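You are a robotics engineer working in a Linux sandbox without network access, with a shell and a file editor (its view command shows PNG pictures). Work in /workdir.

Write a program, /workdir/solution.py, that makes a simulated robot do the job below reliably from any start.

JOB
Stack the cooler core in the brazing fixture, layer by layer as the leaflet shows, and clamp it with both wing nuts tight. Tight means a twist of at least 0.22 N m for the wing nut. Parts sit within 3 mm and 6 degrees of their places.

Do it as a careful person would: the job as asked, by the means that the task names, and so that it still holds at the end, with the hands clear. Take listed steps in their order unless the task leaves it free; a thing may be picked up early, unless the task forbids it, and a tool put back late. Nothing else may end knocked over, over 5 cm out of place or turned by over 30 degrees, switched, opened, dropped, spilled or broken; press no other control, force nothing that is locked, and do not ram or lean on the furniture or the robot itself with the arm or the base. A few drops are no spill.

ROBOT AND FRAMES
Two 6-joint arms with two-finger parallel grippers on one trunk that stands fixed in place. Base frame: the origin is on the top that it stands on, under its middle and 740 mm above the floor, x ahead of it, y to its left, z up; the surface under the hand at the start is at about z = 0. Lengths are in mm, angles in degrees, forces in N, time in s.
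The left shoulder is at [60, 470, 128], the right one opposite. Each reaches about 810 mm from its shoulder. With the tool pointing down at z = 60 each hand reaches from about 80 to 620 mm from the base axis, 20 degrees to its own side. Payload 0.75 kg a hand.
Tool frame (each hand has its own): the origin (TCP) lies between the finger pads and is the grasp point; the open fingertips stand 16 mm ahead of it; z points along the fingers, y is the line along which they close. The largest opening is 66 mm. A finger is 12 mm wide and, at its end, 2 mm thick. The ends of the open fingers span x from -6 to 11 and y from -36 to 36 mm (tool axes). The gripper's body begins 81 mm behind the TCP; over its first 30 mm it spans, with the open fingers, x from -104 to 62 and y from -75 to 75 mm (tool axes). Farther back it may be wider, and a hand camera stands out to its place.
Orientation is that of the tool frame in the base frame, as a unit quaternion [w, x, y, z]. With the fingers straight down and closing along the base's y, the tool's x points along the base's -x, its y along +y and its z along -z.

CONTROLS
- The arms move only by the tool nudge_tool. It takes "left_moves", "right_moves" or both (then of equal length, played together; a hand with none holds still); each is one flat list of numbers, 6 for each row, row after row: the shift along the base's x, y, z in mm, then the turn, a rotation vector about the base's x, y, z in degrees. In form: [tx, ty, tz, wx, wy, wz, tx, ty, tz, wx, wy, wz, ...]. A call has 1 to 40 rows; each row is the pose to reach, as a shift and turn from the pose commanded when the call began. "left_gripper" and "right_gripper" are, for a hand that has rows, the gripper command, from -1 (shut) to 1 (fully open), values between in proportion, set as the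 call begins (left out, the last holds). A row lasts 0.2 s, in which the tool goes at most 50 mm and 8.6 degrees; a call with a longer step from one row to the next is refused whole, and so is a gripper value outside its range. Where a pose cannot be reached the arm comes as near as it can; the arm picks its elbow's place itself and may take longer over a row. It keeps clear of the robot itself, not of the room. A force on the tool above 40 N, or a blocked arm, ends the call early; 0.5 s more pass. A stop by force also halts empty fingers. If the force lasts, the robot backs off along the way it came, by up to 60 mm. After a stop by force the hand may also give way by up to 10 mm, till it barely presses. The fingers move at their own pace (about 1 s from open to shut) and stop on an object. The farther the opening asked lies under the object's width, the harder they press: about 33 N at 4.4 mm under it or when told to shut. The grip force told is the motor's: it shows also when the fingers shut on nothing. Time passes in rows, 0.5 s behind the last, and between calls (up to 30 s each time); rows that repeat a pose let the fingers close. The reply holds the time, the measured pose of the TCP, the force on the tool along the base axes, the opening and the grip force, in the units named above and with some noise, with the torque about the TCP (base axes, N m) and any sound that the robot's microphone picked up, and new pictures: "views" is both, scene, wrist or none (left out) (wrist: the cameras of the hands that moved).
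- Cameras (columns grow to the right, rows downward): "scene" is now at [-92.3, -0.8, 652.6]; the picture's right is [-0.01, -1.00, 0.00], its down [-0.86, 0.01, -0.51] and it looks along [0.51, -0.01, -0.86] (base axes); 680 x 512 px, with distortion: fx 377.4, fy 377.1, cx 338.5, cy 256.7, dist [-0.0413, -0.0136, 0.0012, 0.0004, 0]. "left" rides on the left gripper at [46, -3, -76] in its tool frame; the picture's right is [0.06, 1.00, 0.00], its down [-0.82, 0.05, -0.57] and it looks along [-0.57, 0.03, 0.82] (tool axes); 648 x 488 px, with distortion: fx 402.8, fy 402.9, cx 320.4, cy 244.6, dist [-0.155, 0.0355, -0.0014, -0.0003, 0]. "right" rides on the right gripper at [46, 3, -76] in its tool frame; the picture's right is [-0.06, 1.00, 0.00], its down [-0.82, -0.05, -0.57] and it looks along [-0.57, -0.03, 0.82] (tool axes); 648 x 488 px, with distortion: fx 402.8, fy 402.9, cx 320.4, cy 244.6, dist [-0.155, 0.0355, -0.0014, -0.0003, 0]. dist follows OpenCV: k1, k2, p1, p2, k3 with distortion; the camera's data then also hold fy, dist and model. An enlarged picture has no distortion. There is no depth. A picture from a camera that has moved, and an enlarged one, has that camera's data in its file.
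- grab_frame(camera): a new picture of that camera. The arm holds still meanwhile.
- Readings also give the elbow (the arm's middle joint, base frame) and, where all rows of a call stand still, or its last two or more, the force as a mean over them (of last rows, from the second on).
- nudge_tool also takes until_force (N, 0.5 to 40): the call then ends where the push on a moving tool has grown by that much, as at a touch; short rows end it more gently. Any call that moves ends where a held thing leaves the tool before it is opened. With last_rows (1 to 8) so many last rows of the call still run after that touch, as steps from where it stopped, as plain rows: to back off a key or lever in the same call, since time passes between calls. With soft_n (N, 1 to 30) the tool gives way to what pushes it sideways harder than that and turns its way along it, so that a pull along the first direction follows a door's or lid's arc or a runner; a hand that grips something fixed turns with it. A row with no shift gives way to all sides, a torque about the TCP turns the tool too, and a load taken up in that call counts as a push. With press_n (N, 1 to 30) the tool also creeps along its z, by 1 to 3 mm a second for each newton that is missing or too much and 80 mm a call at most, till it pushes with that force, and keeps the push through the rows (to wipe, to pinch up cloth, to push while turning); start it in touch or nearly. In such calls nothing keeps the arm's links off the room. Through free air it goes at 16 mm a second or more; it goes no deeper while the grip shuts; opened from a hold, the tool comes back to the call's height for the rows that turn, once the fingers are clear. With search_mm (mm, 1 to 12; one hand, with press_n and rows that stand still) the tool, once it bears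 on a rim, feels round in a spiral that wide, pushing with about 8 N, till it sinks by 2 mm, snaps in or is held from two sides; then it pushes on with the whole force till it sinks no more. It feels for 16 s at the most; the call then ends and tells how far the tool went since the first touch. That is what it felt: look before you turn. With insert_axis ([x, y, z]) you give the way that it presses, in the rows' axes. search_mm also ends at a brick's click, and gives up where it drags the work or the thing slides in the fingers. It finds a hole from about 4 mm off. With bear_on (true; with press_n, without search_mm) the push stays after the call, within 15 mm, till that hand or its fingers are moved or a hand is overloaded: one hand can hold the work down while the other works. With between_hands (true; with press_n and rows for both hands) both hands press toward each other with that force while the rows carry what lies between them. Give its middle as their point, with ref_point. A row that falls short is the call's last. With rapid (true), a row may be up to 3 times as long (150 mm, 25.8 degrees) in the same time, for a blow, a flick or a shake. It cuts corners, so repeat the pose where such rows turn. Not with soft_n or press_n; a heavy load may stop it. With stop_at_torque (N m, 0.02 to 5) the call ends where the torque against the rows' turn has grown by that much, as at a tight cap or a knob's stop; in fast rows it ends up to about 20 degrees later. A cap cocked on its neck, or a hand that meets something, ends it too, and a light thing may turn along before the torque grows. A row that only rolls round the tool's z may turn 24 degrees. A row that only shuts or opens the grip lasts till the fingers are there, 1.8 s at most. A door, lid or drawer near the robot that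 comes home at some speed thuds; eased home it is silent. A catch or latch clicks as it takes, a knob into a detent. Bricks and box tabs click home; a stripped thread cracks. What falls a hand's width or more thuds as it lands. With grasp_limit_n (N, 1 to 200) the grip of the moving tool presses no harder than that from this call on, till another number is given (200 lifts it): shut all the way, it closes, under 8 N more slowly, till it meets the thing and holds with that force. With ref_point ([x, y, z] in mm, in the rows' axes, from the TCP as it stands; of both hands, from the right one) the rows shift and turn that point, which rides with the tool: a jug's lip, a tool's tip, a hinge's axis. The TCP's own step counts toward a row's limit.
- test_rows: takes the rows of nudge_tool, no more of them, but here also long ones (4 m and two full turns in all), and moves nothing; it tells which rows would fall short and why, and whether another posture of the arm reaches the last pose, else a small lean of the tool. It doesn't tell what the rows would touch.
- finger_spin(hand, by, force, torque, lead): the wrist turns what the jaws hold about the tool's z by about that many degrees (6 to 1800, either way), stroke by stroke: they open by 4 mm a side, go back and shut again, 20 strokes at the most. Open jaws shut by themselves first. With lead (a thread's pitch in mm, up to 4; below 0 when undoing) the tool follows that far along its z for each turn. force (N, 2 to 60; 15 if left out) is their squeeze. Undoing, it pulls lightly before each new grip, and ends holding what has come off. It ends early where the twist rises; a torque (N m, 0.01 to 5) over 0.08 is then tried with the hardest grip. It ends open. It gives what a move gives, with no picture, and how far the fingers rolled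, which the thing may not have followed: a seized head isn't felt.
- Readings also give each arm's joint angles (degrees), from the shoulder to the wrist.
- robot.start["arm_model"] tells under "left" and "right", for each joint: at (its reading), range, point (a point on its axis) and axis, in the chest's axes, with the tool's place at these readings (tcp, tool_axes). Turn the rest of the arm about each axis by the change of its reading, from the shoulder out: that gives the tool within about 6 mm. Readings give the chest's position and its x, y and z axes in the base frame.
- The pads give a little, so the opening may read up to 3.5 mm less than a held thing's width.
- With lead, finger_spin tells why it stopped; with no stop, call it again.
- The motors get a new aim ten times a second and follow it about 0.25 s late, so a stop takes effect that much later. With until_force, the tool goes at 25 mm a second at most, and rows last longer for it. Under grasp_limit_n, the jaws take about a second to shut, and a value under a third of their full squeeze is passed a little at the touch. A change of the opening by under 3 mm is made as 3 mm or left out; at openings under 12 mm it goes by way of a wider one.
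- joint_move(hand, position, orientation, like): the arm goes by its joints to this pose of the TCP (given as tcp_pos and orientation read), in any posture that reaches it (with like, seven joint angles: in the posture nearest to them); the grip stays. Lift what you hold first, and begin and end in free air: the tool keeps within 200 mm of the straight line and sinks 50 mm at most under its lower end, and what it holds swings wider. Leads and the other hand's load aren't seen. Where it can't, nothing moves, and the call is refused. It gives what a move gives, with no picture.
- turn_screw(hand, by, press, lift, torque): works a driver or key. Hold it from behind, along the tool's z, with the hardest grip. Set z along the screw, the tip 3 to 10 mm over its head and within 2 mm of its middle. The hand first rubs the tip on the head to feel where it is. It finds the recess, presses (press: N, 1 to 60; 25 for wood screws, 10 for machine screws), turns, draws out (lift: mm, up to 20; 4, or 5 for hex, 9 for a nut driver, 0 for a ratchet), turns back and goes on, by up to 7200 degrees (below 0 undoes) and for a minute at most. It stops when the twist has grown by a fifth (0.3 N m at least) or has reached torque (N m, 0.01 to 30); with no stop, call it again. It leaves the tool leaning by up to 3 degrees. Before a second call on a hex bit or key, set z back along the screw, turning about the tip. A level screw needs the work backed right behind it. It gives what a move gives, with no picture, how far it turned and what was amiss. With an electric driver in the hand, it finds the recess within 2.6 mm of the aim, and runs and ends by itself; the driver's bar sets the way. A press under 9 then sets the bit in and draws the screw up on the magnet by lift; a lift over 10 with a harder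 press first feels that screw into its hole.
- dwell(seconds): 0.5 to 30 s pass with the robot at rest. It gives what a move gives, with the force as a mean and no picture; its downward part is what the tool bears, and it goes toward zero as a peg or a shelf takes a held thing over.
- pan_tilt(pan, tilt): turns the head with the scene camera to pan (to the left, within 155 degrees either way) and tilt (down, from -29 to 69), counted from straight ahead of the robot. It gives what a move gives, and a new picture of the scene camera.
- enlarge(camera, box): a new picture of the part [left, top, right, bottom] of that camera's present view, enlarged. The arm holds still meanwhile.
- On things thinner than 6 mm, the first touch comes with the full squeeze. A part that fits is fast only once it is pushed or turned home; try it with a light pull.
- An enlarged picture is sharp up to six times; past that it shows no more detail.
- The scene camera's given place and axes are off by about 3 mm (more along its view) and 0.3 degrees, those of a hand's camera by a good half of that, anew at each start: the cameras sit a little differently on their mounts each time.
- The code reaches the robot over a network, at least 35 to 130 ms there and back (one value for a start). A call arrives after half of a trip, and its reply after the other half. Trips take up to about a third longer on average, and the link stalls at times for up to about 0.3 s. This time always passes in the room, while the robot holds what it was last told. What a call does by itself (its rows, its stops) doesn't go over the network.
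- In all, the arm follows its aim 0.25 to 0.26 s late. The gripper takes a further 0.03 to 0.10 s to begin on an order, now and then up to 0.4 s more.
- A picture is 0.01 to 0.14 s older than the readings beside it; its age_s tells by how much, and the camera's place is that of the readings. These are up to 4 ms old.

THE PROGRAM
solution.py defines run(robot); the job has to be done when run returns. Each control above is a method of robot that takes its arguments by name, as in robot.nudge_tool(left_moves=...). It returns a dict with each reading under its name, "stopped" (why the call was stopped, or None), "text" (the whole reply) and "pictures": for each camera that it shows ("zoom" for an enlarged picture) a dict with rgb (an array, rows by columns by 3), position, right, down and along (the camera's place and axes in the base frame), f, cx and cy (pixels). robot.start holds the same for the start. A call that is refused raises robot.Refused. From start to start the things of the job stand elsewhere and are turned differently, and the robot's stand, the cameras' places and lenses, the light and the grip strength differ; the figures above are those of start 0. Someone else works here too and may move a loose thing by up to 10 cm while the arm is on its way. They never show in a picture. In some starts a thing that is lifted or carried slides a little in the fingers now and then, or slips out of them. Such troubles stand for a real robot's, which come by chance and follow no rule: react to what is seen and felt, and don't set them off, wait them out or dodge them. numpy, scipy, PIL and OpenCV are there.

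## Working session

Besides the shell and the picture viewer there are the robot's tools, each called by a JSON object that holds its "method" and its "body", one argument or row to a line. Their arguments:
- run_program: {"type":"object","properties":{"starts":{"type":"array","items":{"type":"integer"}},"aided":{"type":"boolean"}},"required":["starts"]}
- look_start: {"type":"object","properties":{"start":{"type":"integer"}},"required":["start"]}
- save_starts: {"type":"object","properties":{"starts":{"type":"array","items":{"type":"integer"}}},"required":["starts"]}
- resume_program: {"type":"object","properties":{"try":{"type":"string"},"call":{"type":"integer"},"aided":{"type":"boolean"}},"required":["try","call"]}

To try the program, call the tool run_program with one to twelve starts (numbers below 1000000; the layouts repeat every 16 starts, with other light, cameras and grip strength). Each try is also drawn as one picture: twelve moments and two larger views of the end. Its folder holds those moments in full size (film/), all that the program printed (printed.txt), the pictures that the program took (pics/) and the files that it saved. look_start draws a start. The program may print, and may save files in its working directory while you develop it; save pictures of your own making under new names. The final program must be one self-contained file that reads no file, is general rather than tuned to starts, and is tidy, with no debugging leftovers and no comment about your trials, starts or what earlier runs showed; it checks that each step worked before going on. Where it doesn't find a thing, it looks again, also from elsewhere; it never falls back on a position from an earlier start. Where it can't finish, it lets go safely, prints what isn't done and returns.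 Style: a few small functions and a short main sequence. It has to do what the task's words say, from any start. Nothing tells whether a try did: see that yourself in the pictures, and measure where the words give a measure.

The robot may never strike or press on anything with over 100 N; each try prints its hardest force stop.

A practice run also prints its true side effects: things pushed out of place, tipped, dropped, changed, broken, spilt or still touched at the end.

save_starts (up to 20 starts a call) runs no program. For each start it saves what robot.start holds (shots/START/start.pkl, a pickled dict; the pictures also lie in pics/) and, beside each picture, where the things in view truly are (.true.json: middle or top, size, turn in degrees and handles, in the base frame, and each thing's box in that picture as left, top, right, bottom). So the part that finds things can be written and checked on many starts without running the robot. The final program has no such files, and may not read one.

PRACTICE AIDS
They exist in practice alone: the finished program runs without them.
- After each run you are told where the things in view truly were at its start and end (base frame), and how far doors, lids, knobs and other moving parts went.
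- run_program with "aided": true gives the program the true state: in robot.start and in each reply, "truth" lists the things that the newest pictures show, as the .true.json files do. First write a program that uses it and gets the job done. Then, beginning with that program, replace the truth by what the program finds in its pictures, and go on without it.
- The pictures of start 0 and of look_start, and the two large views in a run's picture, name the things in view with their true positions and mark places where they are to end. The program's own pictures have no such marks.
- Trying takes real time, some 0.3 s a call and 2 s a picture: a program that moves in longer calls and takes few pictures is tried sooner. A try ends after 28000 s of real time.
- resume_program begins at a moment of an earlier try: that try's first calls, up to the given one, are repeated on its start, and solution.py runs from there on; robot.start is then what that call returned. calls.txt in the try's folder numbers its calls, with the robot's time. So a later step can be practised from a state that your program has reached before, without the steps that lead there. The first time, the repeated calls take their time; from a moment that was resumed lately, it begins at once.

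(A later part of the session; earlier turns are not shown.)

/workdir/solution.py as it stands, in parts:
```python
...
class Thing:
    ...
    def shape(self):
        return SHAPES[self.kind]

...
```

View /workdir/v.png

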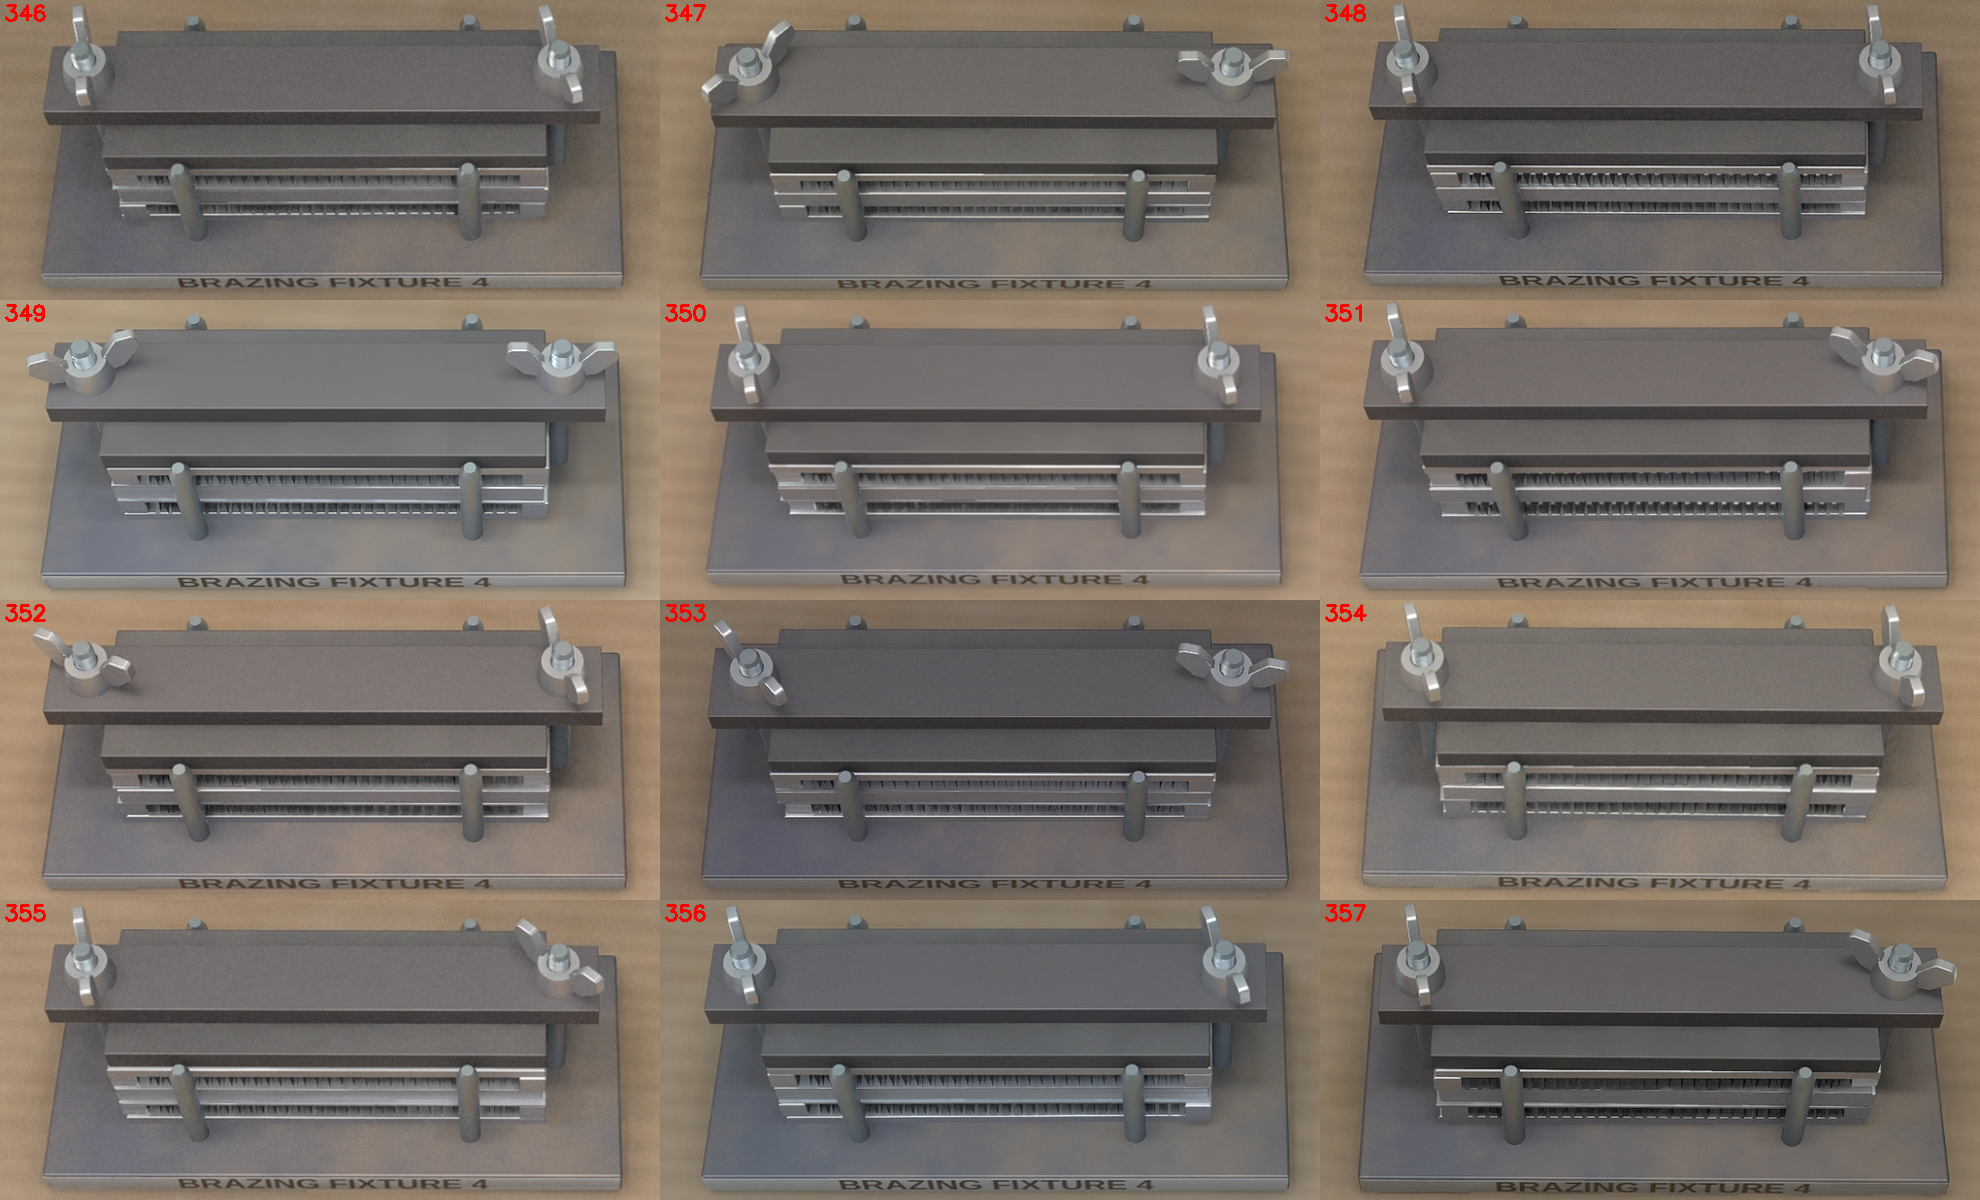

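{"method": "run_program", "body": {
  "starts": [358,359,360,361,362,363,364,365,366,367,368,369]
}}

```text
start 358: the program ran to its end; ended at 2518 s after 1765 calls; force stops 0; side effects: none; picture: runs/070_start358/film.png
truly, at the start (base frame, mm): thick side plate middle [510.0, -206.0, 15.0], turned -92.0 degrees; short bar middle [523.0, 34.0, 5.0], turned -99.0 degrees; short bar middle [458.0, 39.0, 5.0], turned -176.0 degrees; wide fin middle [310.0, 337.0, 5.0], turned -78.0 degrees; thin parting sheet middle [425.0, -203.0, 13.0], turned -92.0 degrees; long bar middle [460.0, 278.0, 5.0], turned -87.0 degrees; long bar middle [550.0, 178.0, 5.0], turned 85.0 degrees; narrow fin middle [397.0, 341.0, 5.0], turned -87.0 degrees; thin parting sheet middle [340.0, -200.0, 13.0], turned -92.0 degrees; short bar middle [163.0, 253.0, 5.0], turned 60.0 degrees; short bar middle [169.0, 68.0, 5.0], turned 9.0 degrees; wide fin middle [205.0, 420.0, 5.0], turned 72.0 degrees; thick side plate middle [255.0, -197.0, 15.0], turned -92.0 degrees; graphite block middle [417.0, 121.0, 5.0], turned 2.0 degrees; pressure bar middle [604.0, 197.0, 5.0], turned 92.0 degrees; wing nut middle [248.0, -330.0, 10.0], turned -178.0 degrees
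truly, at the end (base frame, mm): thick side plate middle [260.0, 70.0, 52.0], turned -90.0 degrees; short bar middle [261.0, 145.0, 45.0], turned -90.0 degrees; wide fin middle [261.0, 69.0, 22.0], turned 90.0 degrees; thin parting sheet middle [260.0, 69.0, 39.0], turned 90.0 degrees; long bar middle [238.0, 70.0, 33.0], turned -90.0 degrees; thin parting sheet middle [260.0, 70.0, 28.0], turned -90.0 degrees; short bar middle [261.0, 145.0, 22.0], turned -90.0 degrees; wide fin middle [260.0, 69.0, 45.0], turned 90.0 degrees; thick side plate middle [260.0, 69.0, 14.0], turned 90.0 degrees; graphite block middle [260.0, 69.0, 60.0], turned -90.0 degrees; pressure bar middle [260.0, 70.0, 70.0], turned -90.0 degrees; wing nut middle [260.0, -15.0, 85.0], turned 71.0 degrees; wing nut middle [260.0, 154.0, 85.0], turned 4.0 degrees; short threaded boss middle [245.0, 540.0, 12.0], turned 0.0 degrees; star knob middle [320.0, 540.0, 14.0], turned 0.0 degrees; foot plate middle [245.0, 622.0, 8.0], turned -90.0 degrees
Trouble: the thin sheet slipped out of the right hand.
Trouble: the thin sheet slipped out of the right hand.
Trouble: the thin sheet slipped out of the right hand.
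Trouble: the thick plate slipped out of the right hand.
Trouble: the left hand met something 6 mm too early.
Trouble: the left arm was stopped: stopped in row 9 (left hand): the held thing left the tool; the commanded pose is now the measured one.
The core is stacked and both wing nuts are tight.

start 359: the program ran to its end; ended at 1892 s after 904 calls; force stops 0; side effects: none; picture: runs/070_start359/film.png
truly, at the start (base frame, mm): thick side plate middle [436.0, -130.0, 15.0], turned -83.0 degrees; short bar middle [284.0, -291.0, 5.0], turned 142.0 degrees; short bar middle [323.0, -364.0, 5.0], turned -121.0 degrees; wide fin middle [322.0, 294.0, 5.0], turned -98.0 degrees; thin parting sheet middle [352.0, -139.0, 13.0], turned -83.0 degrees; long bar middle [529.0, 326.0, 5.0], turned 120.0 degrees; long bar middle [446.0, 318.0, 5.0], turned 92.0 degrees; narrow fin middle [400.0, 296.0, 5.0], turned -88.0 degrees; thin parting sheet middle [268.0, -149.0, 13.0], turned -83.0 degrees; short bar middle [429.0, -2.0, 5.0], turned 88.0 degrees; short bar middle [547.0, 211.0, 5.0], turned 2.0 degrees; wide fin middle [160.0, 264.0, 5.0], turned -3.0 degrees; thick side plate middle [183.0, -159.0, 15.0], turned -83.0 degrees; graphite block middle [377.0, 108.0, 5.0], turned -103.0 degrees; pressure bar middle [487.0, 91.0, 5.0], turned -89.0 degrees; wing nut middle [559.0, -355.0, 10.0], turned 47.0 degrees
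truly, at the end (base frame, mm): thick side plate middle [260.0, 71.0, 52.0], turned 90.0 degrees; wide fin middle [261.0, 69.0, 45.0], turned 90.0 degrees; thin parting sheet middle [261.0, 69.0, 39.0], turned 90.0 degrees; long bar middle [237.0, 70.0, 33.0], turned -90.0 degrees; thin parting sheet middle [260.0, 70.0, 28.0], turned 90.0 degrees; short bar middle [260.0, 146.0, 45.0], turned 90.0 degrees; short bar middle [261.0, 146.0, 22.0], turned -90.0 degrees; wide fin middle [261.0, 69.0, 22.0], turned 90.0 degrees; thick side plate middle [260.0, 70.0, 14.0], turned 90.0 degrees; graphite block middle [261.0, 71.0, 60.0], turned 90.0 degrees; pressure bar middle [260.0, 70.0, 70.0], turned -90.0 degrees; wing nut middle [260.0, 155.0, 85.0], turned -167.0 degrees; wing nut middle [260.0, -15.0, 85.0], turned 68.0 degrees; short threaded boss middle [245.0, 540.0, 12.0], turned 0.0 degrees; star knob middle [320.0, 540.0, 14.0], turned 0.0 degrees; foot plate middle [245.0, 622.0, 8.0], turned -90.0 degrees
The core is stacked and both wing nuts are tight.

start 360: the program ran to its end; ended at 1932 s after 920 calls; force stops 0; side effects: none; picture: runs/070_start360/film.png
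truly, at the start (base frame, mm): thick side plate middle [487.0, -229.0, 15.0], turned -92.0 degrees; short bar middle [482.0, -388.0, 5.0], turned -148.0 degrees; short bar middle [434.0, -110.0, 5.0], turned 81.0 degrees; wide fin middle [315.0, 281.0, 5.0], turned -73.0 degrees; thin parting sheet middle [402.0, -226.0, 13.0], turned -92.0 degrees; long bar middle [556.0, 219.0, 5.0], turned 117.0 degrees; long bar middle [457.0, 337.0, 5.0], turned 82.0 degrees; narrow fin middle [407.0, 281.0, 5.0], turned -91.0 degrees; thin parting sheet middle [317.0, -224.0, 13.0], turned -92.0 degrees; short bar middle [441.0, 161.0, 5.0], turned -134.0 degrees; short bar middle [272.0, 179.0, 5.0], turned -108.0 degrees; wide fin middle [184.0, 280.0, 5.0], turned 83.0 degrees; thick side plate middle [232.0, -221.0, 15.0], turned -92.0 degrees; graphite block middle [380.0, 39.0, 5.0], turned -104.0 degrees; pressure bar middle [549.0, -18.0, 5.0], turned -122.0 degrees; wing nut middle [224.0, -364.0, 10.0], turned -129.0 degrees
truly, at the end (base frame, mm): thick side plate middle [260.0, 20.0, 52.0], turned 90.0 degrees; wide fin middle [260.0, 19.0, 45.0], turned 90.0 degrees; thin parting sheet middle [261.0, 21.0, 39.0], turned 90.0 degrees; long bar middle [239.0, 18.0, 33.0], turned -90.0 degrees; long bar middle [283.0, 20.0, 33.0], turned -90.0 degrees; narrow fin middle [261.0, 19.0, 33.0], turned 90.0 degrees; thin parting sheet middle [260.0, 19.0, 28.0], turned 90.0 degrees; short bar middle [261.0, 95.0, 45.0], turned 90.0 degrees; short bar middle [260.0, 95.0, 22.0], turned -90.0 degrees; wide fin middle [260.0, 19.0, 22.0], turned -90.0 degrees; thick side plate middle [259.0, 20.0, 14.0], turned 90.0 degrees; graphite block middle [260.0, 19.0,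 60.0], turned 90.0 degrees; pressure bar middle [260.0, 19.0, 70.0], turned -90.0 degrees; wing nut middle [260.0, 105.0, 85.0], turned 72.0 degrees; wing nut middle [260.0, -65.0, 85.0], turned -107.0 degrees; short threaded boss middle [245.0, 490.0, 12.0], turned 0.0 degrees
The core is stacked and both wing nuts are tight.

start 361: the program ran to its end; ended at 2265 s after 1116 calls; force stops 0; side effects: none; picture: runs/070_start361/film.png
truly, at the start (base frame, mm): thick side plate middle [502.0, -165.0, 15.0], turned -90.0 degrees; short bar middle [370.0, -323.0, 5.0], turned -151.0 degrees; short bar middle [112.0, -254.0, 5.0], turned 74.0 degrees; wide fin middle [294.0, 353.0, 5.0], turned -100.0 degrees; thin parting sheet middle [417.0, -165.0, 13.0], turned -90.0 degrees; long bar middle [531.0, 308.0, 5.0], turned 85.0 degrees; long bar middle [411.0, 198.0, 5.0], turned 179.0 degrees; narrow fin middle [407.0, 337.0, 5.0], turned -80.0 degrees; thin parting sheet middle [332.0, -165.0, 13.0], turned -90.0 degrees; short bar middle [396.0, -53.0, 5.0], turned 151.0 degrees; short bar middle [141.0, 202.0, 5.0], turned -82.0 degrees; wide fin middle [66.0, 301.0, 5.0], turned -68.0 degrees; thick side plate middle [247.0, -165.0, 15.0], turned -90.0 degrees; graphite block middle [406.0, 91.0, 5.0], turned -98.0 degrees; pressure bar middle [540.0, 60.0, 5.0], turned 72.0 degrees; wing nut middle [305.0, -392.0, 10.0], turned -2.0 degrees
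truly, at the end (base frame, mm): thick side plate middle [260.0, 70.0, 52.0], turned 90.0 degrees; short bar middle [260.0, 146.0, 45.0], turned 89.0 degrees; wide fin middle [261.0, 69.0, 22.0], turned 90.0 degrees; thin parting sheet middle [260.0, 70.0, 39.0], turned 90.0 degrees; long bar middle [283.0, 68.0, 33.0], turned -90.0 degrees; long bar middle [237.0, 69.0, 33.0], turned 90.0 degrees; thin parting sheet middle [259.0, 71.0, 28.0], turned 90.0 degrees; short bar middle [261.0, 145.0, 22.0], turned -90.0 degrees; wide fin middle [261.0, 69.0, 45.0], turned -90.0 degrees; thick side plate middle [260.0, 70.0, 14.0], turned 90.0 degrees; graphite block middle [260.0, 70.0, 60.0], turned 90.0 degrees; pressure bar middle [260.0, 69.0, 70.0], turned 90.0 degrees; wing nut middle [260.0, -15.0, 85.0], turned -105.0 degrees; wing nut middle [260.0, 155.0, 85.0], turned 76.0 degrees; short threaded boss middle [245.0, 540.0, 12.0], turned 0.0 degrees; star knob middle [320.0, 540.0, 14.0], turned 0.0 degrees
Trouble: the wide fin does not come to rest over its place.
Trouble: the left hand met something 6 mm too early.
The core is stacked and both wing nuts are tight.

start 362: the program ran to its end; ended at 2266 s after 1119 calls; force stops 0; side effects: none; picture: runs/070_start362/film.png
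truly, at the start (base frame, mm): thick side plate middle [391.0, -152.0, 15.0], turned -92.0 degrees; short bar middle [155.0, -358.0, 5.0], turned 15.0 degrees; short bar middle [399.0, -284.0, 5.0], turned -165.0 degrees; wide fin middle [316.0, 278.0, 5.0], turned -104.0 degrees; thin parting sheet middle [306.0, -149.0, 13.0], turned -92.0 degrees; long bar middle [541.0, 395.0, 5.0], turned -69.0 degrees; long bar middle [457.0, 334.0, 5.0], turned -99.0 degrees; narrow fin middle [400.0, 299.0, 5.0], turned -87.0 degrees; thin parting sheet middle [221.0, -145.0, 13.0], turned -92.0 degrees; short bar middle [122.0, 61.0, 5.0], turned -168.0 degrees; short bar middle [335.0, 51.0, 5.0], turned 172.0 degrees; wide fin middle [116.0, 239.0, 5.0], turned 90.0 degrees; thick side plate middle [136.0, -142.0, 15.0], turned -92.0 degrees; graphite block middle [468.0, 72.0, 5.0], turned -98.0 degrees; pressure bar middle [573.0, 118.0, 5.0], turned -107.0 degrees; wing nut middle [474.0, -243.0, 10.0], turned 26.0 degrees
truly, at the end (base frame, mm): thick side plate middle [260.0, 70.0, 52.0], turned 90.0 degrees; short bar middle [260.0, 144.0, 45.0], turned -90.0 degrees; short bar middle [261.0, -5.0, 45.0], turned -90.0 degrees; wide fin middle [261.0, 69.0, 45.0], turned 90.0 degrees; thin parting sheet middle [260.0, 69.0, 39.0], turned -90.0 degrees; long bar middle [238.0, 68.0, 33.0], turned 90.0 degrees; long bar middle [283.0, 69.0, 33.0], turned 90.0 degrees; thin parting sheet middle [260.0, 71.0, 28.0], turned 90.0 degrees; short bar middle [260.0, 145.0, 22.0], turned -90.0 degrees; wide fin middle [261.0, 69.0, 22.0], turned -90.0 degrees; thick side plate middle [260.0, 69.0, 14.0], turned 90.0 degrees; graphite block middle [260.0, 70.0, 60.0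], turned 90.0 degrees; pressure bar middle [261.0, 69.0, 70.0], turned -90.0 degrees; wing nut middle [260.0, -15.0, 85.0], turned -102.0 degrees; wing nut middle [260.0, 155.0, 85.0], turned -108.0 degrees; short threaded boss middle [245.0, 540.0, 12.0], turned 0.0 degrees
Trouble: the short bar does not lie in its place.
Trouble: the short bar does not lie in its place.
Trouble: the right hand met something 9 mm too early.
The core is stacked and both wing nuts are tight.

start 363: the program ran to its end; ended at 2076 s after 1039 calls; force stops 0; side effects: none; picture: runs/070_start363/film.png
truly, at the start (base frame, mm): thick side plate middle [354.0, -220.0, 15.0], turned -86.0 degrees; short bar middle [359.0, -371.0, 5.0], turned 180.0 degrees; short bar middle [559.0, -326.0, 5.0], turned -86.0 degrees; wide fin middle [285.0, 252.0, 5.0], turned -87.0 degrees; thin parting sheet middle [269.0, -225.0, 13.0], turned -86.0 degrees; long bar middle [562.0, 333.0, 5.0], turned 157.0 degrees; long bar middle [538.0, 132.0, 5.0], turned 113.0 degrees; narrow fin middle [374.0, 231.0, 5.0], turned -94.0 degrees; thin parting sheet middle [184.0, -231.0, 13.0], turned -86.0 degrees; short bar middle [200.0, 191.0, 5.0], turned 147.0 degrees; short bar middle [300.0, -7.0, 5.0], turned 144.0 degrees; wide fin middle [56.0, 289.0, 5.0], turned 174.0 degrees; thick side plate middle [99.0, -237.0, 15.0], turned -86.0 degrees; graphite block middle [373.0, 20.0, 5.0], turned -90.0 degrees; pressure bar middle [444.0, 94.0, 5.0], turned -83.0 degrees; wing nut middle [193.0, -382.0, 10.0], turned 163.0 degrees
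truly, at the end (base frame, mm): thick side plate middle [210.0, 20.0, 52.0], turned 90.0 degrees; wide fin middle [210.0, 19.0, 22.0], turned -90.0 degrees; thin parting sheet middle [210.0, 20.0, 28.0], turned 89.0 degrees; long bar middle [188.0, 19.0, 33.0], turned -90.0 degrees; thin parting sheet middle [210.0, 20.0, 39.0], turned 90.0 degrees; short bar middle [211.0, 96.0, 45.0], turned 90.0 degrees; short bar middle [210.0, 95.0, 22.0], turned -90.0 degrees; wide fin middle [211.0, 19.0, 45.0], turned 90.0 degrees; thick side plate middle [210.0, 19.0, 14.0], turned 90.0 degrees; graphite block middle [210.0, 19.0, 60.0], turned 90.0 degrees; pressure bar middle [210.0, 19.0, 70.0], turned 90.0 degrees; wing nut middle [210.0, 105.0, 85.0], turned 10.0 degrees; wing nut middle [210.0, -65.0, 85.0], turned 38.0 degrees; star knob middle [270.0, 490.0, 14.0], turned 0.0 degrees; short threaded boss middle [195.0, 490.0, 12.0], turned 0.0 degrees; foot plate middle [195.0, 572.0, 8.0], turned -90.0 degrees
Trouble: the wide fin is not where it was.
Trouble: the right hand met something 7 mm too early.
Trouble: the right hand met something 6 mm too early.
The core is stacked and both wing nuts are tight.

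start 364: the program ran to its end; ended at 2228 s after 1119 calls; force stops 0; side effects: none; picture: runs/070_start364/film.png
truly, at the start (base frame, mm): thick side plate middle [491.0, -172.0, 15.0], turned -91.0 degrees; short bar middle [175.0, -158.0, 5.0], turned -7.0 degrees; short bar middle [126.0, 37.0, 5.0], turned 29.0 degrees; wide fin middle [318.0, 317.0, 5.0], turned 86.0 degrees; thin parting sheet middle [406.0, -170.0, 13.0], turned -91.0 degrees; long bar middle [509.0, 402.0, 5.0], turned 130.0 degrees; long bar middle [450.0, 218.0, 5.0], turned -85.0 degrees; narrow fin middle [397.0, 250.0, 5.0], turned -89.0 degrees; thin parting sheet middle [321.0, -168.0, 13.0], turned -91.0 degrees; short bar middle [570.0, 261.0, 5.0], turned -158.0 degrees; short bar middle [538.0, 133.0, 5.0], turned -120.0 degrees; wide fin middle [135.0, 275.0, 5.0], turned 80.0 degrees; thick side plate middle [236.0, -165.0, 15.0], turned -91.0 degrees; graphite block middle [463.0, 28.0, 5.0], turned 89.0 degrees; pressure bar middle [586.0, -17.0, 5.0], turned 102.0 degrees; wing nut middle [320.0, -303.0, 10.0], turned 37.0 degrees
truly, at the end (base frame, mm): thick side plate middle [261.0, 70.0, 52.0], turned 90.0 degrees; short bar middle [260.0, 145.0, 22.0], turned -90.0 degrees; wide fin middle [260.0, 70.0, 45.0], turned -90.0 degrees; thin parting sheet middle [261.0, 70.0, 39.0], turned 90.0 degrees; long bar middle [238.0, 71.0, 33.0], turned -90.0 degrees; thin parting sheet middle [260.0, 71.0, 28.0], turned 90.0 degrees; short bar middle [260.0, 145.0, 45.0], turned -90.0 degrees; wide fin middle [260.0, 69.0, 22.0], turned -90.0 degrees; thick side plate middle [260.0, 70.0, 14.0], turned -90.0 degrees; graphite block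 middle [260.0, 70.0, 60.0], turned -90.0 degrees; pressure bar middle [260.0, 70.0, 70.0], turned -90.0 degrees; wing nut middle [260.0, -14.0, 85.0], turned 17.0 degrees; wing nut middle [260.0, 155.0, 85.0], turned 9.0 degrees; short threaded boss middle [245.0, 540.0, 12.0], turned 0.0 degrees; star knob middle [320.0, 540.0, 14.0], turned 0.0 degrees; foot plate middle [245.0, 622.0, 8.0], turned -90.0 degrees
Trouble: the thick plate slipped out of the right hand.
Trouble: the long bar slipped out of the left hand.
Trouble: the wing nut does not show between the fingers.
Trouble: the wing nut does not show between the fingers.
The core is stacked and both wing nuts are tight.

start 365: the program ran to its end; ended at 2263 s after 1181 calls; force stops 0; side effects: none; picture: runs/070_start365/film.png
truly, at the start (base frame, mm): thick side plate middle [491.0, -207.0, 15.0], turned -84.0 degrees; short bar middle [556.0, -165.0, 5.0], turned -180.0 degrees; short bar middle [47.0, -151.0, 5.0], turned 20.0 degrees; wide fin middle [351.0, 287.0, 5.0], turned -80.0 degrees; thin parting sheet middle [406.0, -217.0, 13.0], turned -84.0 degrees; long bar middle [501.0, -38.0, 5.0], turned 42.0 degrees; long bar middle [163.0, 214.0, 5.0], turned 0.0 degrees; narrow fin middle [458.0, 313.0, 5.0], turned 89.0 degrees; thin parting sheet middle [322.0, -226.0, 13.0], turned -84.0 degrees; short bar middle [183.0, 115.0, 5.0], turned 9.0 degrees; short bar middle [220.0, 261.0, 5.0], turned 103.0 degrees; wide fin middle [150.0, 351.0, 5.0], turned 4.0 degrees; thick side plate middle [237.0, -236.0, 15.0], turned -84.0 degrees; graphite block middle [375.0, -15.0, 5.0], turned -85.0 degrees; pressure bar middle [434.0, 174.0, 5.0], turned 177.0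 degrees; wing nut middle [374.0, -386.0, 10.0], turned -146.0 degrees
truly, at the end (base frame, mm): thick side plate middle [261.0, 70.0, 52.0], turned 90.0 degrees; short bar middle [260.0, 145.0, 45.0], turned -90.0 degrees; wide fin middle [260.0, 69.0, 22.0], turned 89.0 degrees; thin parting sheet middle [260.0, 70.0, 39.0], turned 90.0 degrees; long bar middle [239.0, 70.0, 33.0], turned 90.0 degrees; long bar middle [283.0, 70.0, 33.0], turned -90.0 degrees; narrow fin middle [261.0, 70.0, 33.0], turned -90.0 degrees; thin parting sheet middle [260.0, 70.0, 28.0], turned 90.0 degrees; short bar middle [260.0, 145.0, 22.0], turned -90.0 degrees; wide fin middle [260.0, 70.0, 45.0], turned -90.0 degrees; thick side plate middle [261.0, 69.0, 14.0], turned 90.0 degrees; graphite block middle [260.0, 69.0, 60.0], turned 90.0 degrees; pressure bar middle [260.0, 69.0, 70.0], turned -90.0 degrees; wing nut middle [260.0, -15.0, 85.0], turned 76.0 degrees; wing nut middle [260.0, 154.0, 85.0], turned -114.0 degrees; short threaded boss middle [245.0, 540.0, 12.0], turned 0.0 degrees
Trouble: the right hand met something 6 mm too early.
Trouble: the thick plate slipped out of the right hand.
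The core is stacked and both wing nuts are tight.

start 366: the program ran to its end; ended at 1994 s after 975 calls; force stops 0; side effects: none; picture: runs/070_start366/film.png
truly, at the start (base frame, mm): thick side plate middle [396.0, -228.0, 15.0], turned -93.0 degrees; short bar middle [328.0, -391.0, 5.0], turned -34.0 degrees; short bar middle [483.0, -202.0, 5.0], turned 57.0 degrees; wide fin middle [332.0, 305.0, 5.0], turned -90.0 degrees; thin parting sheet middle [311.0, -223.0, 13.0], turned -93.0 degrees; long bar middle [573.0, 386.0, 5.0], turned -137.0 degrees; long bar middle [547.0, 96.0, 5.0], turned 101.0 degrees; narrow fin middle [415.0, 333.0, 5.0], turned -78.0 degrees; thin parting sheet middle [226.0, -219.0, 13.0], turned -93.0 degrees; short bar middle [352.0, 175.0, 5.0], turned -111.0 degrees; short bar middle [431.0, 143.0, 5.0], turned -81.0 degrees; wide fin middle [197.0, 330.0, 5.0], turned -2.0 degrees; thick side plate middle [141.0, -214.0, 15.0], turned -93.0 degrees; graphite block middle [388.0, 31.0, 5.0], turned 89.0 degrees; pressure bar middle [494.0, 82.0, 5.0], turned -88.0 degrees; wing nut middle [467.0, -306.0, 10.0], turned -64.0 degrees
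truly, at the end (base frame, mm): thick side plate middle [260.0, 69.0, 52.0], turned 90.0 degrees; short bar middle [260.0, 143.0, 44.0], turned -90.0 degrees; wide fin middle [261.0, 69.0, 22.0], turned 90.0 degrees; thin parting sheet middle [260.0, 71.0, 39.0], turned 90.0 degrees; long bar middle [237.0, 69.0, 33.0], turned -90.0 degrees; thin parting sheet middle [260.0, 70.0, 27.0], turned 90.0 degrees; short bar middle [259.0, 145.0, 22.0], turned -90.0 degrees; wide fin middle [261.0, 69.0, 45.0], turned -90.0 degrees; thick side plate middle [260.0, 71.0, 14.0], turned 91.0 degrees; graphite block middle [260.0, 70.0, 59.0], turned -90.0 degrees; pressure bar middle [260.0, 69.0, 69.0], turned -90.0 degrees; wing nut middle [260.0, -15.0, 85.0], turned -161.0 degrees; wing nut middle [260.0, 155.0, 84.0], turned -76.0 degrees; short threaded boss middle [245.0, 540.0, 12.0], turned 0.0 degrees; star knob middle [320.0, 540.0, 14.0], turned 0.0 degrees; foot plate middle [245.0, 622.0, 8.0], turned -90.0 degrees
Trouble: the narrow fin is not where it was.
The core is stacked and both wing nuts are tight.

start 367: the program ran to its end; ended at 1962 s after 941 calls; force stops 0; side effects: none; picture: runs/070_start367/film.png
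truly, at the start (base frame, mm): thick side plate middle [519.0, -190.0, 15.0], turned -94.0 degrees; short bar middle [361.0, -51.0, 5.0], turned 115.0 degrees; short bar middle [281.0, -290.0, 5.0], turned 108.0 degrees; wide fin middle [315.0, 344.0, 5.0], turned -82.0 degrees; thin parting sheet middle [434.0, -184.0, 13.0], turned -94.0 degrees; long bar middle [571.0, 311.0, 5.0], turned -79.0 degrees; long bar middle [505.0, 340.0, 5.0], turned 83.0 degrees; narrow fin middle [415.0, 262.0, 5.0], turned -88.0 degrees; thin parting sheet middle [349.0, -179.0, 13.0], turned -94.0 degrees; short bar middle [502.0, -13.0, 5.0], turned -110.0 degrees; short bar middle [429.0, -60.0, 5.0], turned 58.0 degrees; wide fin middle [128.0, 288.0, 5.0], turned 70.0 degrees; thick side plate middle [264.0, -173.0, 15.0], turned -94.0 degrees; graphite block middle [423.0, 62.0, 5.0], turned -91.0 degrees; pressure bar middle [587.0, 100.0, 5.0], turned -96.0 degrees; wing nut middle [479.0, -307.0, 10.0], turned 94.0 degrees
truly, at the end (base frame, mm): thick side plate middle [260.0, 70.0, 52.0], turned 90.0 degrees; short bar middle [261.0, 144.0, 22.0], turned 90.0 degrees; wide fin middle [261.0, 69.0, 45.0], turned 90.0 degrees; thin parting sheet middle [261.0, 71.0, 39.0], turned 90.0 degrees; long bar middle [239.0, 70.0, 33.0], turned 90.0 degrees; narrow fin middle [262.0, 70.0, 33.0], turned 90.0 degrees; thin parting sheet middle [260.0, 71.0, 28.0], turned 90.0 degrees; short bar middle [260.0, 145.0, 45.0], turned -90.0 degrees; wide fin middle [261.0, 69.0, 22.0], turned -90.0 degrees; thick side plate middle [261.0, 71.0, 14.0], turned 90.0 degrees; graphite block middle [260.0, 70.0, 59.0], turned 90.0 degrees; pressure bar middle [261.0, 70.0, 69.0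], turned -90.0 degrees; wing nut middle [260.0, 155.0, 84.0], turned 99.0 degrees; wing nut middle [260.0, -14.0, 85.0], turned 32.0 degrees; short threaded boss middle [245.0, 540.0, 12.0], turned 0.0 degrees; star knob middle [320.0, 540.0, 14.0], turned 0.0 degrees
The core is stacked and both wing nuts are tight.

start 368: the program ran to its end; ended at 2451 s after 1259 calls; force stops 0; side effects: none; picture: runs/070_start368/film.png
truly, at the start (base frame, mm): thick side plate middle [502.0, -165.0, 15.0], turned -90.0 degrees; short bar middle [570.0, -140.0, 5.0], turned 46.0 degrees; short bar middle [128.0, -176.0, 5.0], turned -37.0 degrees; wide fin middle [321.0, 310.0, 5.0], turned -93.0 degrees; thin parting sheet middle [417.0, -165.0, 13.0], turned -90.0 degrees; long bar middle [513.0, 241.0, 5.0], turned -87.0 degrees; long bar middle [474.0, 468.0, 5.0], turned 2.0 degrees; narrow fin middle [423.0, 344.0, 5.0], turned -109.0 degrees; thin parting sheet middle [332.0, -165.0, 13.0], turned -90.0 degrees; short bar middle [260.0, 240.0, 5.0], turned 16.0 degrees; short bar middle [414.0, 182.0, 5.0], turned -53.0 degrees; wide fin middle [119.0, 282.0, 5.0], turned -96.0 degrees; thick side plate middle [247.0, -165.0, 15.0], turned -90.0 degrees; graphite block middle [404.0, 48.0, 5.0], turned -90.0 degrees; pressure bar middle [499.0, 44.0, 5.0], turned -80.0 degrees; wing nut middle [387.0, -440.0, 10.0], turned 47.0 degrees
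truly, at the end (base frame, mm): thick side plate middle [260.0, 71.0, 52.0], turned 90.0 degrees; short bar middle [260.0, 145.0, 45.0], turned 90.0 degrees; wide fin middle [261.0, 69.0, 45.0], turned 90.0 degrees; thin parting sheet middle [260.0, 71.0, 39.0], turned 90.0 degrees; long bar middle [238.0, 70.0, 33.0], turned 90.0 degrees; thin parting sheet middle [260.0, 71.0, 28.0], turned 90.0 degrees; short bar middle [260.0, 145.0, 22.0], turned 90.0 degrees; wide fin middle [261.0, 69.0, 22.0], turned 90.0 degrees; thick side plate middle [260.0, 71.0, 14.0], turned 90.0 degrees; graphite block middle [260.0, 70.0, 60.0], turned 90.0 degrees; pressure bar middle [261.0, 69.0, 70.0], turned 90.0 degrees; wing nut middle [260.0, -15.0, 85.0], turned -112.0 degrees; wing nut middle [260.0, 155.0, 85.0], turned -167.0 degrees; short threaded boss middle [245.0, 540.0, 12.0], turned 0.0 degrees; star knob middle [320.0, 540.0, 14.0], turned 0.0 degrees; foot plate middle [245.0, 622.0, 8.0], turned -90.0 degrees
Trouble: the wing nut does not show between the fingers.
Trouble: the wing nut does not show between the fingers.
Trouble: the wing nut does not show between the fingers.
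Trouble: the wing nut does not come to rest over its place.
Trouble: the wing nut does not show between the fingers.
The core is stacked and both wing nuts are tight.

start 369: the program ran to its end; ended at 2097 s after 1014 calls; force stops 0; side effects: none; picture: runs/070_start369/film.png
truly, at the start (base frame, mm): thick side plate middle [452.0, -215.0, 15.0], turned -90.0 degrees; short bar middle [378.0, -417.0, 5.0], turned 61.0 degrees; short bar middle [297.0, -396.0, 5.0], turned -128.0 degrees; wide fin middle [288.0, 302.0, 5.0], turned -83.0 degrees; thin parting sheet middle [367.0, -215.0, 13.0], turned -90.0 degrees; long bar middle [519.0, 333.0, 5.0], turned -152.0 degrees; long bar middle [438.0, 163.0, 5.0], turned -90.0 degrees; narrow fin middle [378.0, 288.0, 5.0], turned -94.0 degrees; thin parting sheet middle [282.0, -215.0, 13.0], turned -90.0 degrees; short bar middle [477.0, -94.0, 5.0], turned 65.0 degrees; short bar middle [400.0, -62.0, 5.0], turned 101.0 degrees; wide fin middle [145.0, 271.0, 5.0], turned -171.0 degrees; thick side plate middle [197.0, -215.0, 15.0], turned -90.0 degrees; graphite block middle [359.0, 52.0, 5.0], turned -80.0 degrees; pressure bar middle [505.0, 88.0, 5.0], turned 110.0 degrees; wing nut middle [431.0, -340.0, 10.0], turned 50.0 degrees
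truly, at the end (base frame, mm): thick side plate middle [210.0, 20.0, 52.0], turned 90.0 degrees; short bar middle [211.0, 95.0, 22.0], turned -90.0 degrees; wide fin middle [210.0, 19.0, 45.0], turned 90.0 degrees; thin parting sheet middle [210.0, 21.0, 28.0], turned 89.0 degrees; long bar middle [233.0, 22.0, 33.0], turned 90.0 degrees; long bar middle [187.0, 21.0, 33.0], turned 90.0 degrees; narrow fin middle [211.0, 20.0, 33.0], turned 90.0 degrees; thin parting sheet middle [210.0, 20.0, 39.0], turned 90.0 degrees; short bar middle [210.0, 95.0, 45.0], turned 90.0 degrees; wide fin middle [210.0, 19.0, 22.0], turned 90.0 degrees; thick side plate middle [210.0, 19.0, 14.0], turned 90.0 degrees; graphite block middle [209.0, 20.0, 60.0], turned 90.0 degrees; pressure bar middle [211.0, 20.0, 70.0], turned -90.0 degrees; wing nut middle [210.0, -65.0, 85.0], turned -111.0 degrees; wing nut middle [210.0, 105.0, 85.0], turned 28.0 degrees; star knob middle [270.0, 490.0, 14.0], turned 0.0 degrees
Trouble: the thick plate slipped out of the right hand.
The core is stacked and both wing nuts are tight.
```

```bash
cd /workdir; cmp solution.py runs/070_start358/solution.py && cmp solution.py runs/068_start334/solution.py && echo identical; python3 - <<'E'
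import glob,cv2,numpy as np,os
rows=[]
for s in range(358,370):
    key=lambda f:int(os.path.basename(f).split('_')[0])
    z=sorted(glob.glob(f'runs/070_start{s}/pics/*_zoom.png'),key=key)
    im=cv2.imread(z[-2])
    im=cv2.resize(im,(660,int(660*im.shape[0]/im.shape[1])),interpolation=cv2.INTER_AREA)
    h=im.shape[0]; im=im[max(0,h//2-150):h//2+150]; im=cv2.copyMakeBorder(im,0,300-im.shape[0],0,0,0)
    im=np.clip(255*(im/255.)**0.7,0,255).astype(np.uint8)
    cv2.putText(im,str(s),(4,20),0,.7,(0,0,255),2); rows.append(im)
cv2.imwrite('v.png',np.vstack([np.hstack(rows[i:i+3]) for i in range(0,12,3)]))
E
for b in 068 070; do grep -c "slipped\|left the tool" runs/${b}_start*/printed.txt | grep -v ":0"; done; cat runs/068_start*/printed.txt runs/070_start*/printed.txt | grep Trouble | sed 's/[0-9]\+ mm/N mm/' | sort | uniq -c | sort -rn; grep -l Trouble runs/068_start*/printed.txt runs/070_start*/printed.txt | wc -l
```

```text
identical
runs/068_start342/printed.txt:1
runs/070_start358/printed.txt:5
runs/070_start364/printed.txt:2
runs/070_start365/printed.txt:1
runs/070_start369/printed.txt:1
      6 Trouble: the wing nut does not show between the fingers.
      4 Trouble: the thick plate slipped out of the right hand.
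      4 Trouble: the right hand met something N mm too early.
      3 Trouble: the thin sheet slipped out of the right hand.
      2 Trouble: the short bar is not where it was.
      2 Trouble: the short bar does not lie in its place.
      2 Trouble: the left hand met something N mm too early.
      1 Trouble: the wing nut is not where it was.
      1 Trouble: the wing nut does not come to rest over its place.
      1 Trouble: the wide fin is not where it was.
      1 Trouble: the wide fin does not come to rest over its place.
      1 Trouble: the short bar is caught on something.
      1 Trouble: the pressure bar slipped out of the left hand.
      1 Trouble: the narrow fin is not where it was.
      1 Trouble: the long bar slipped out of the left hand.
      1 Trouble: the long bar is not where it was.
      1 Trouble: the left arm was stopped: stopped in row 9 (left hand): the held thing left the tool; the commanded pose is now the measured one.
      1 Trouble: the jaws closed to N mm on the pressure bar.
      1 Trouble: the graphite block is not where it was.
      1 Trouble: the graphite block does not lie in its place.
15
```

View /workdir/v.png

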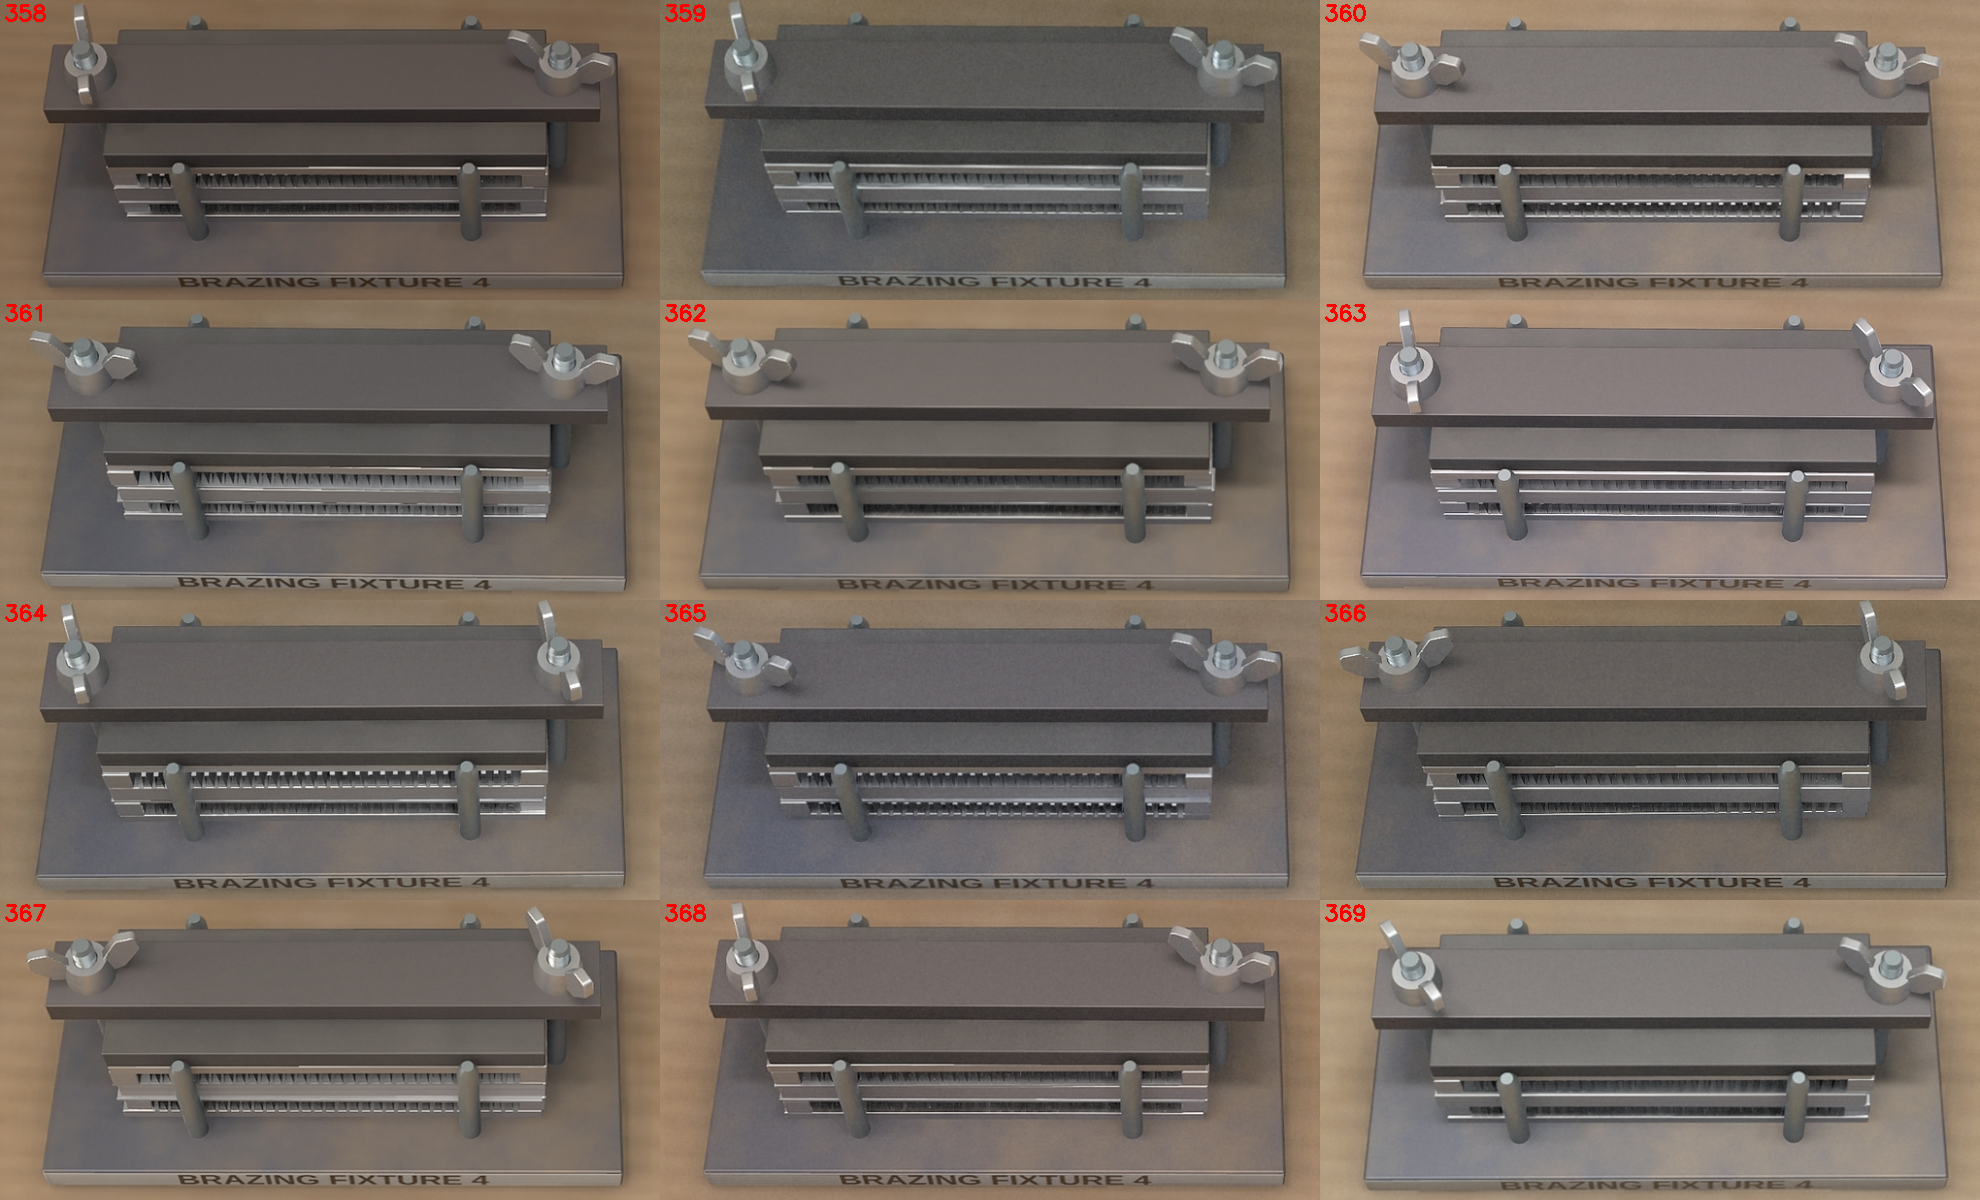

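View /workdir/runs/070_start358/film.png

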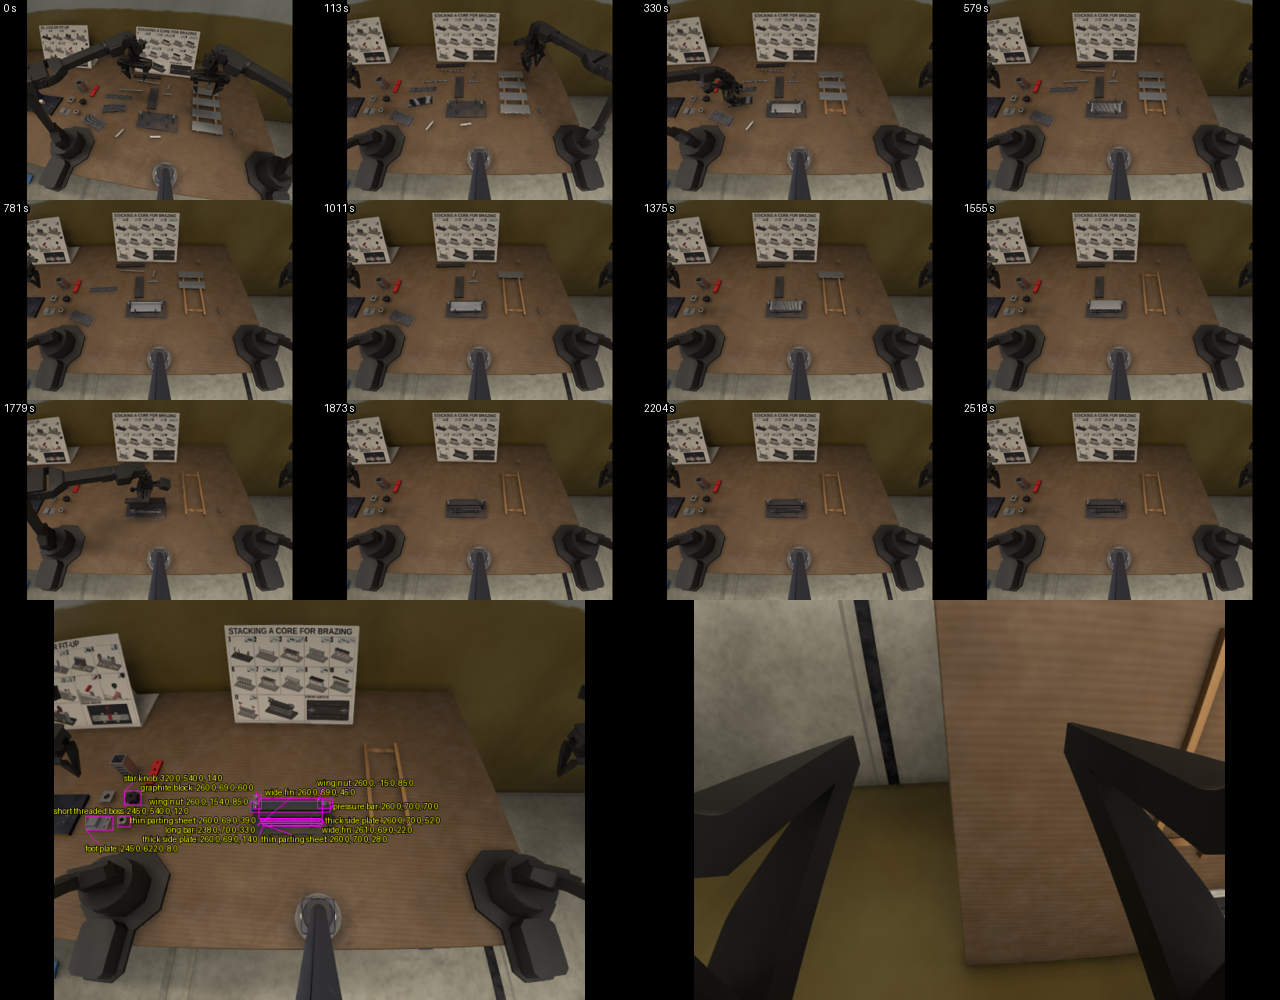

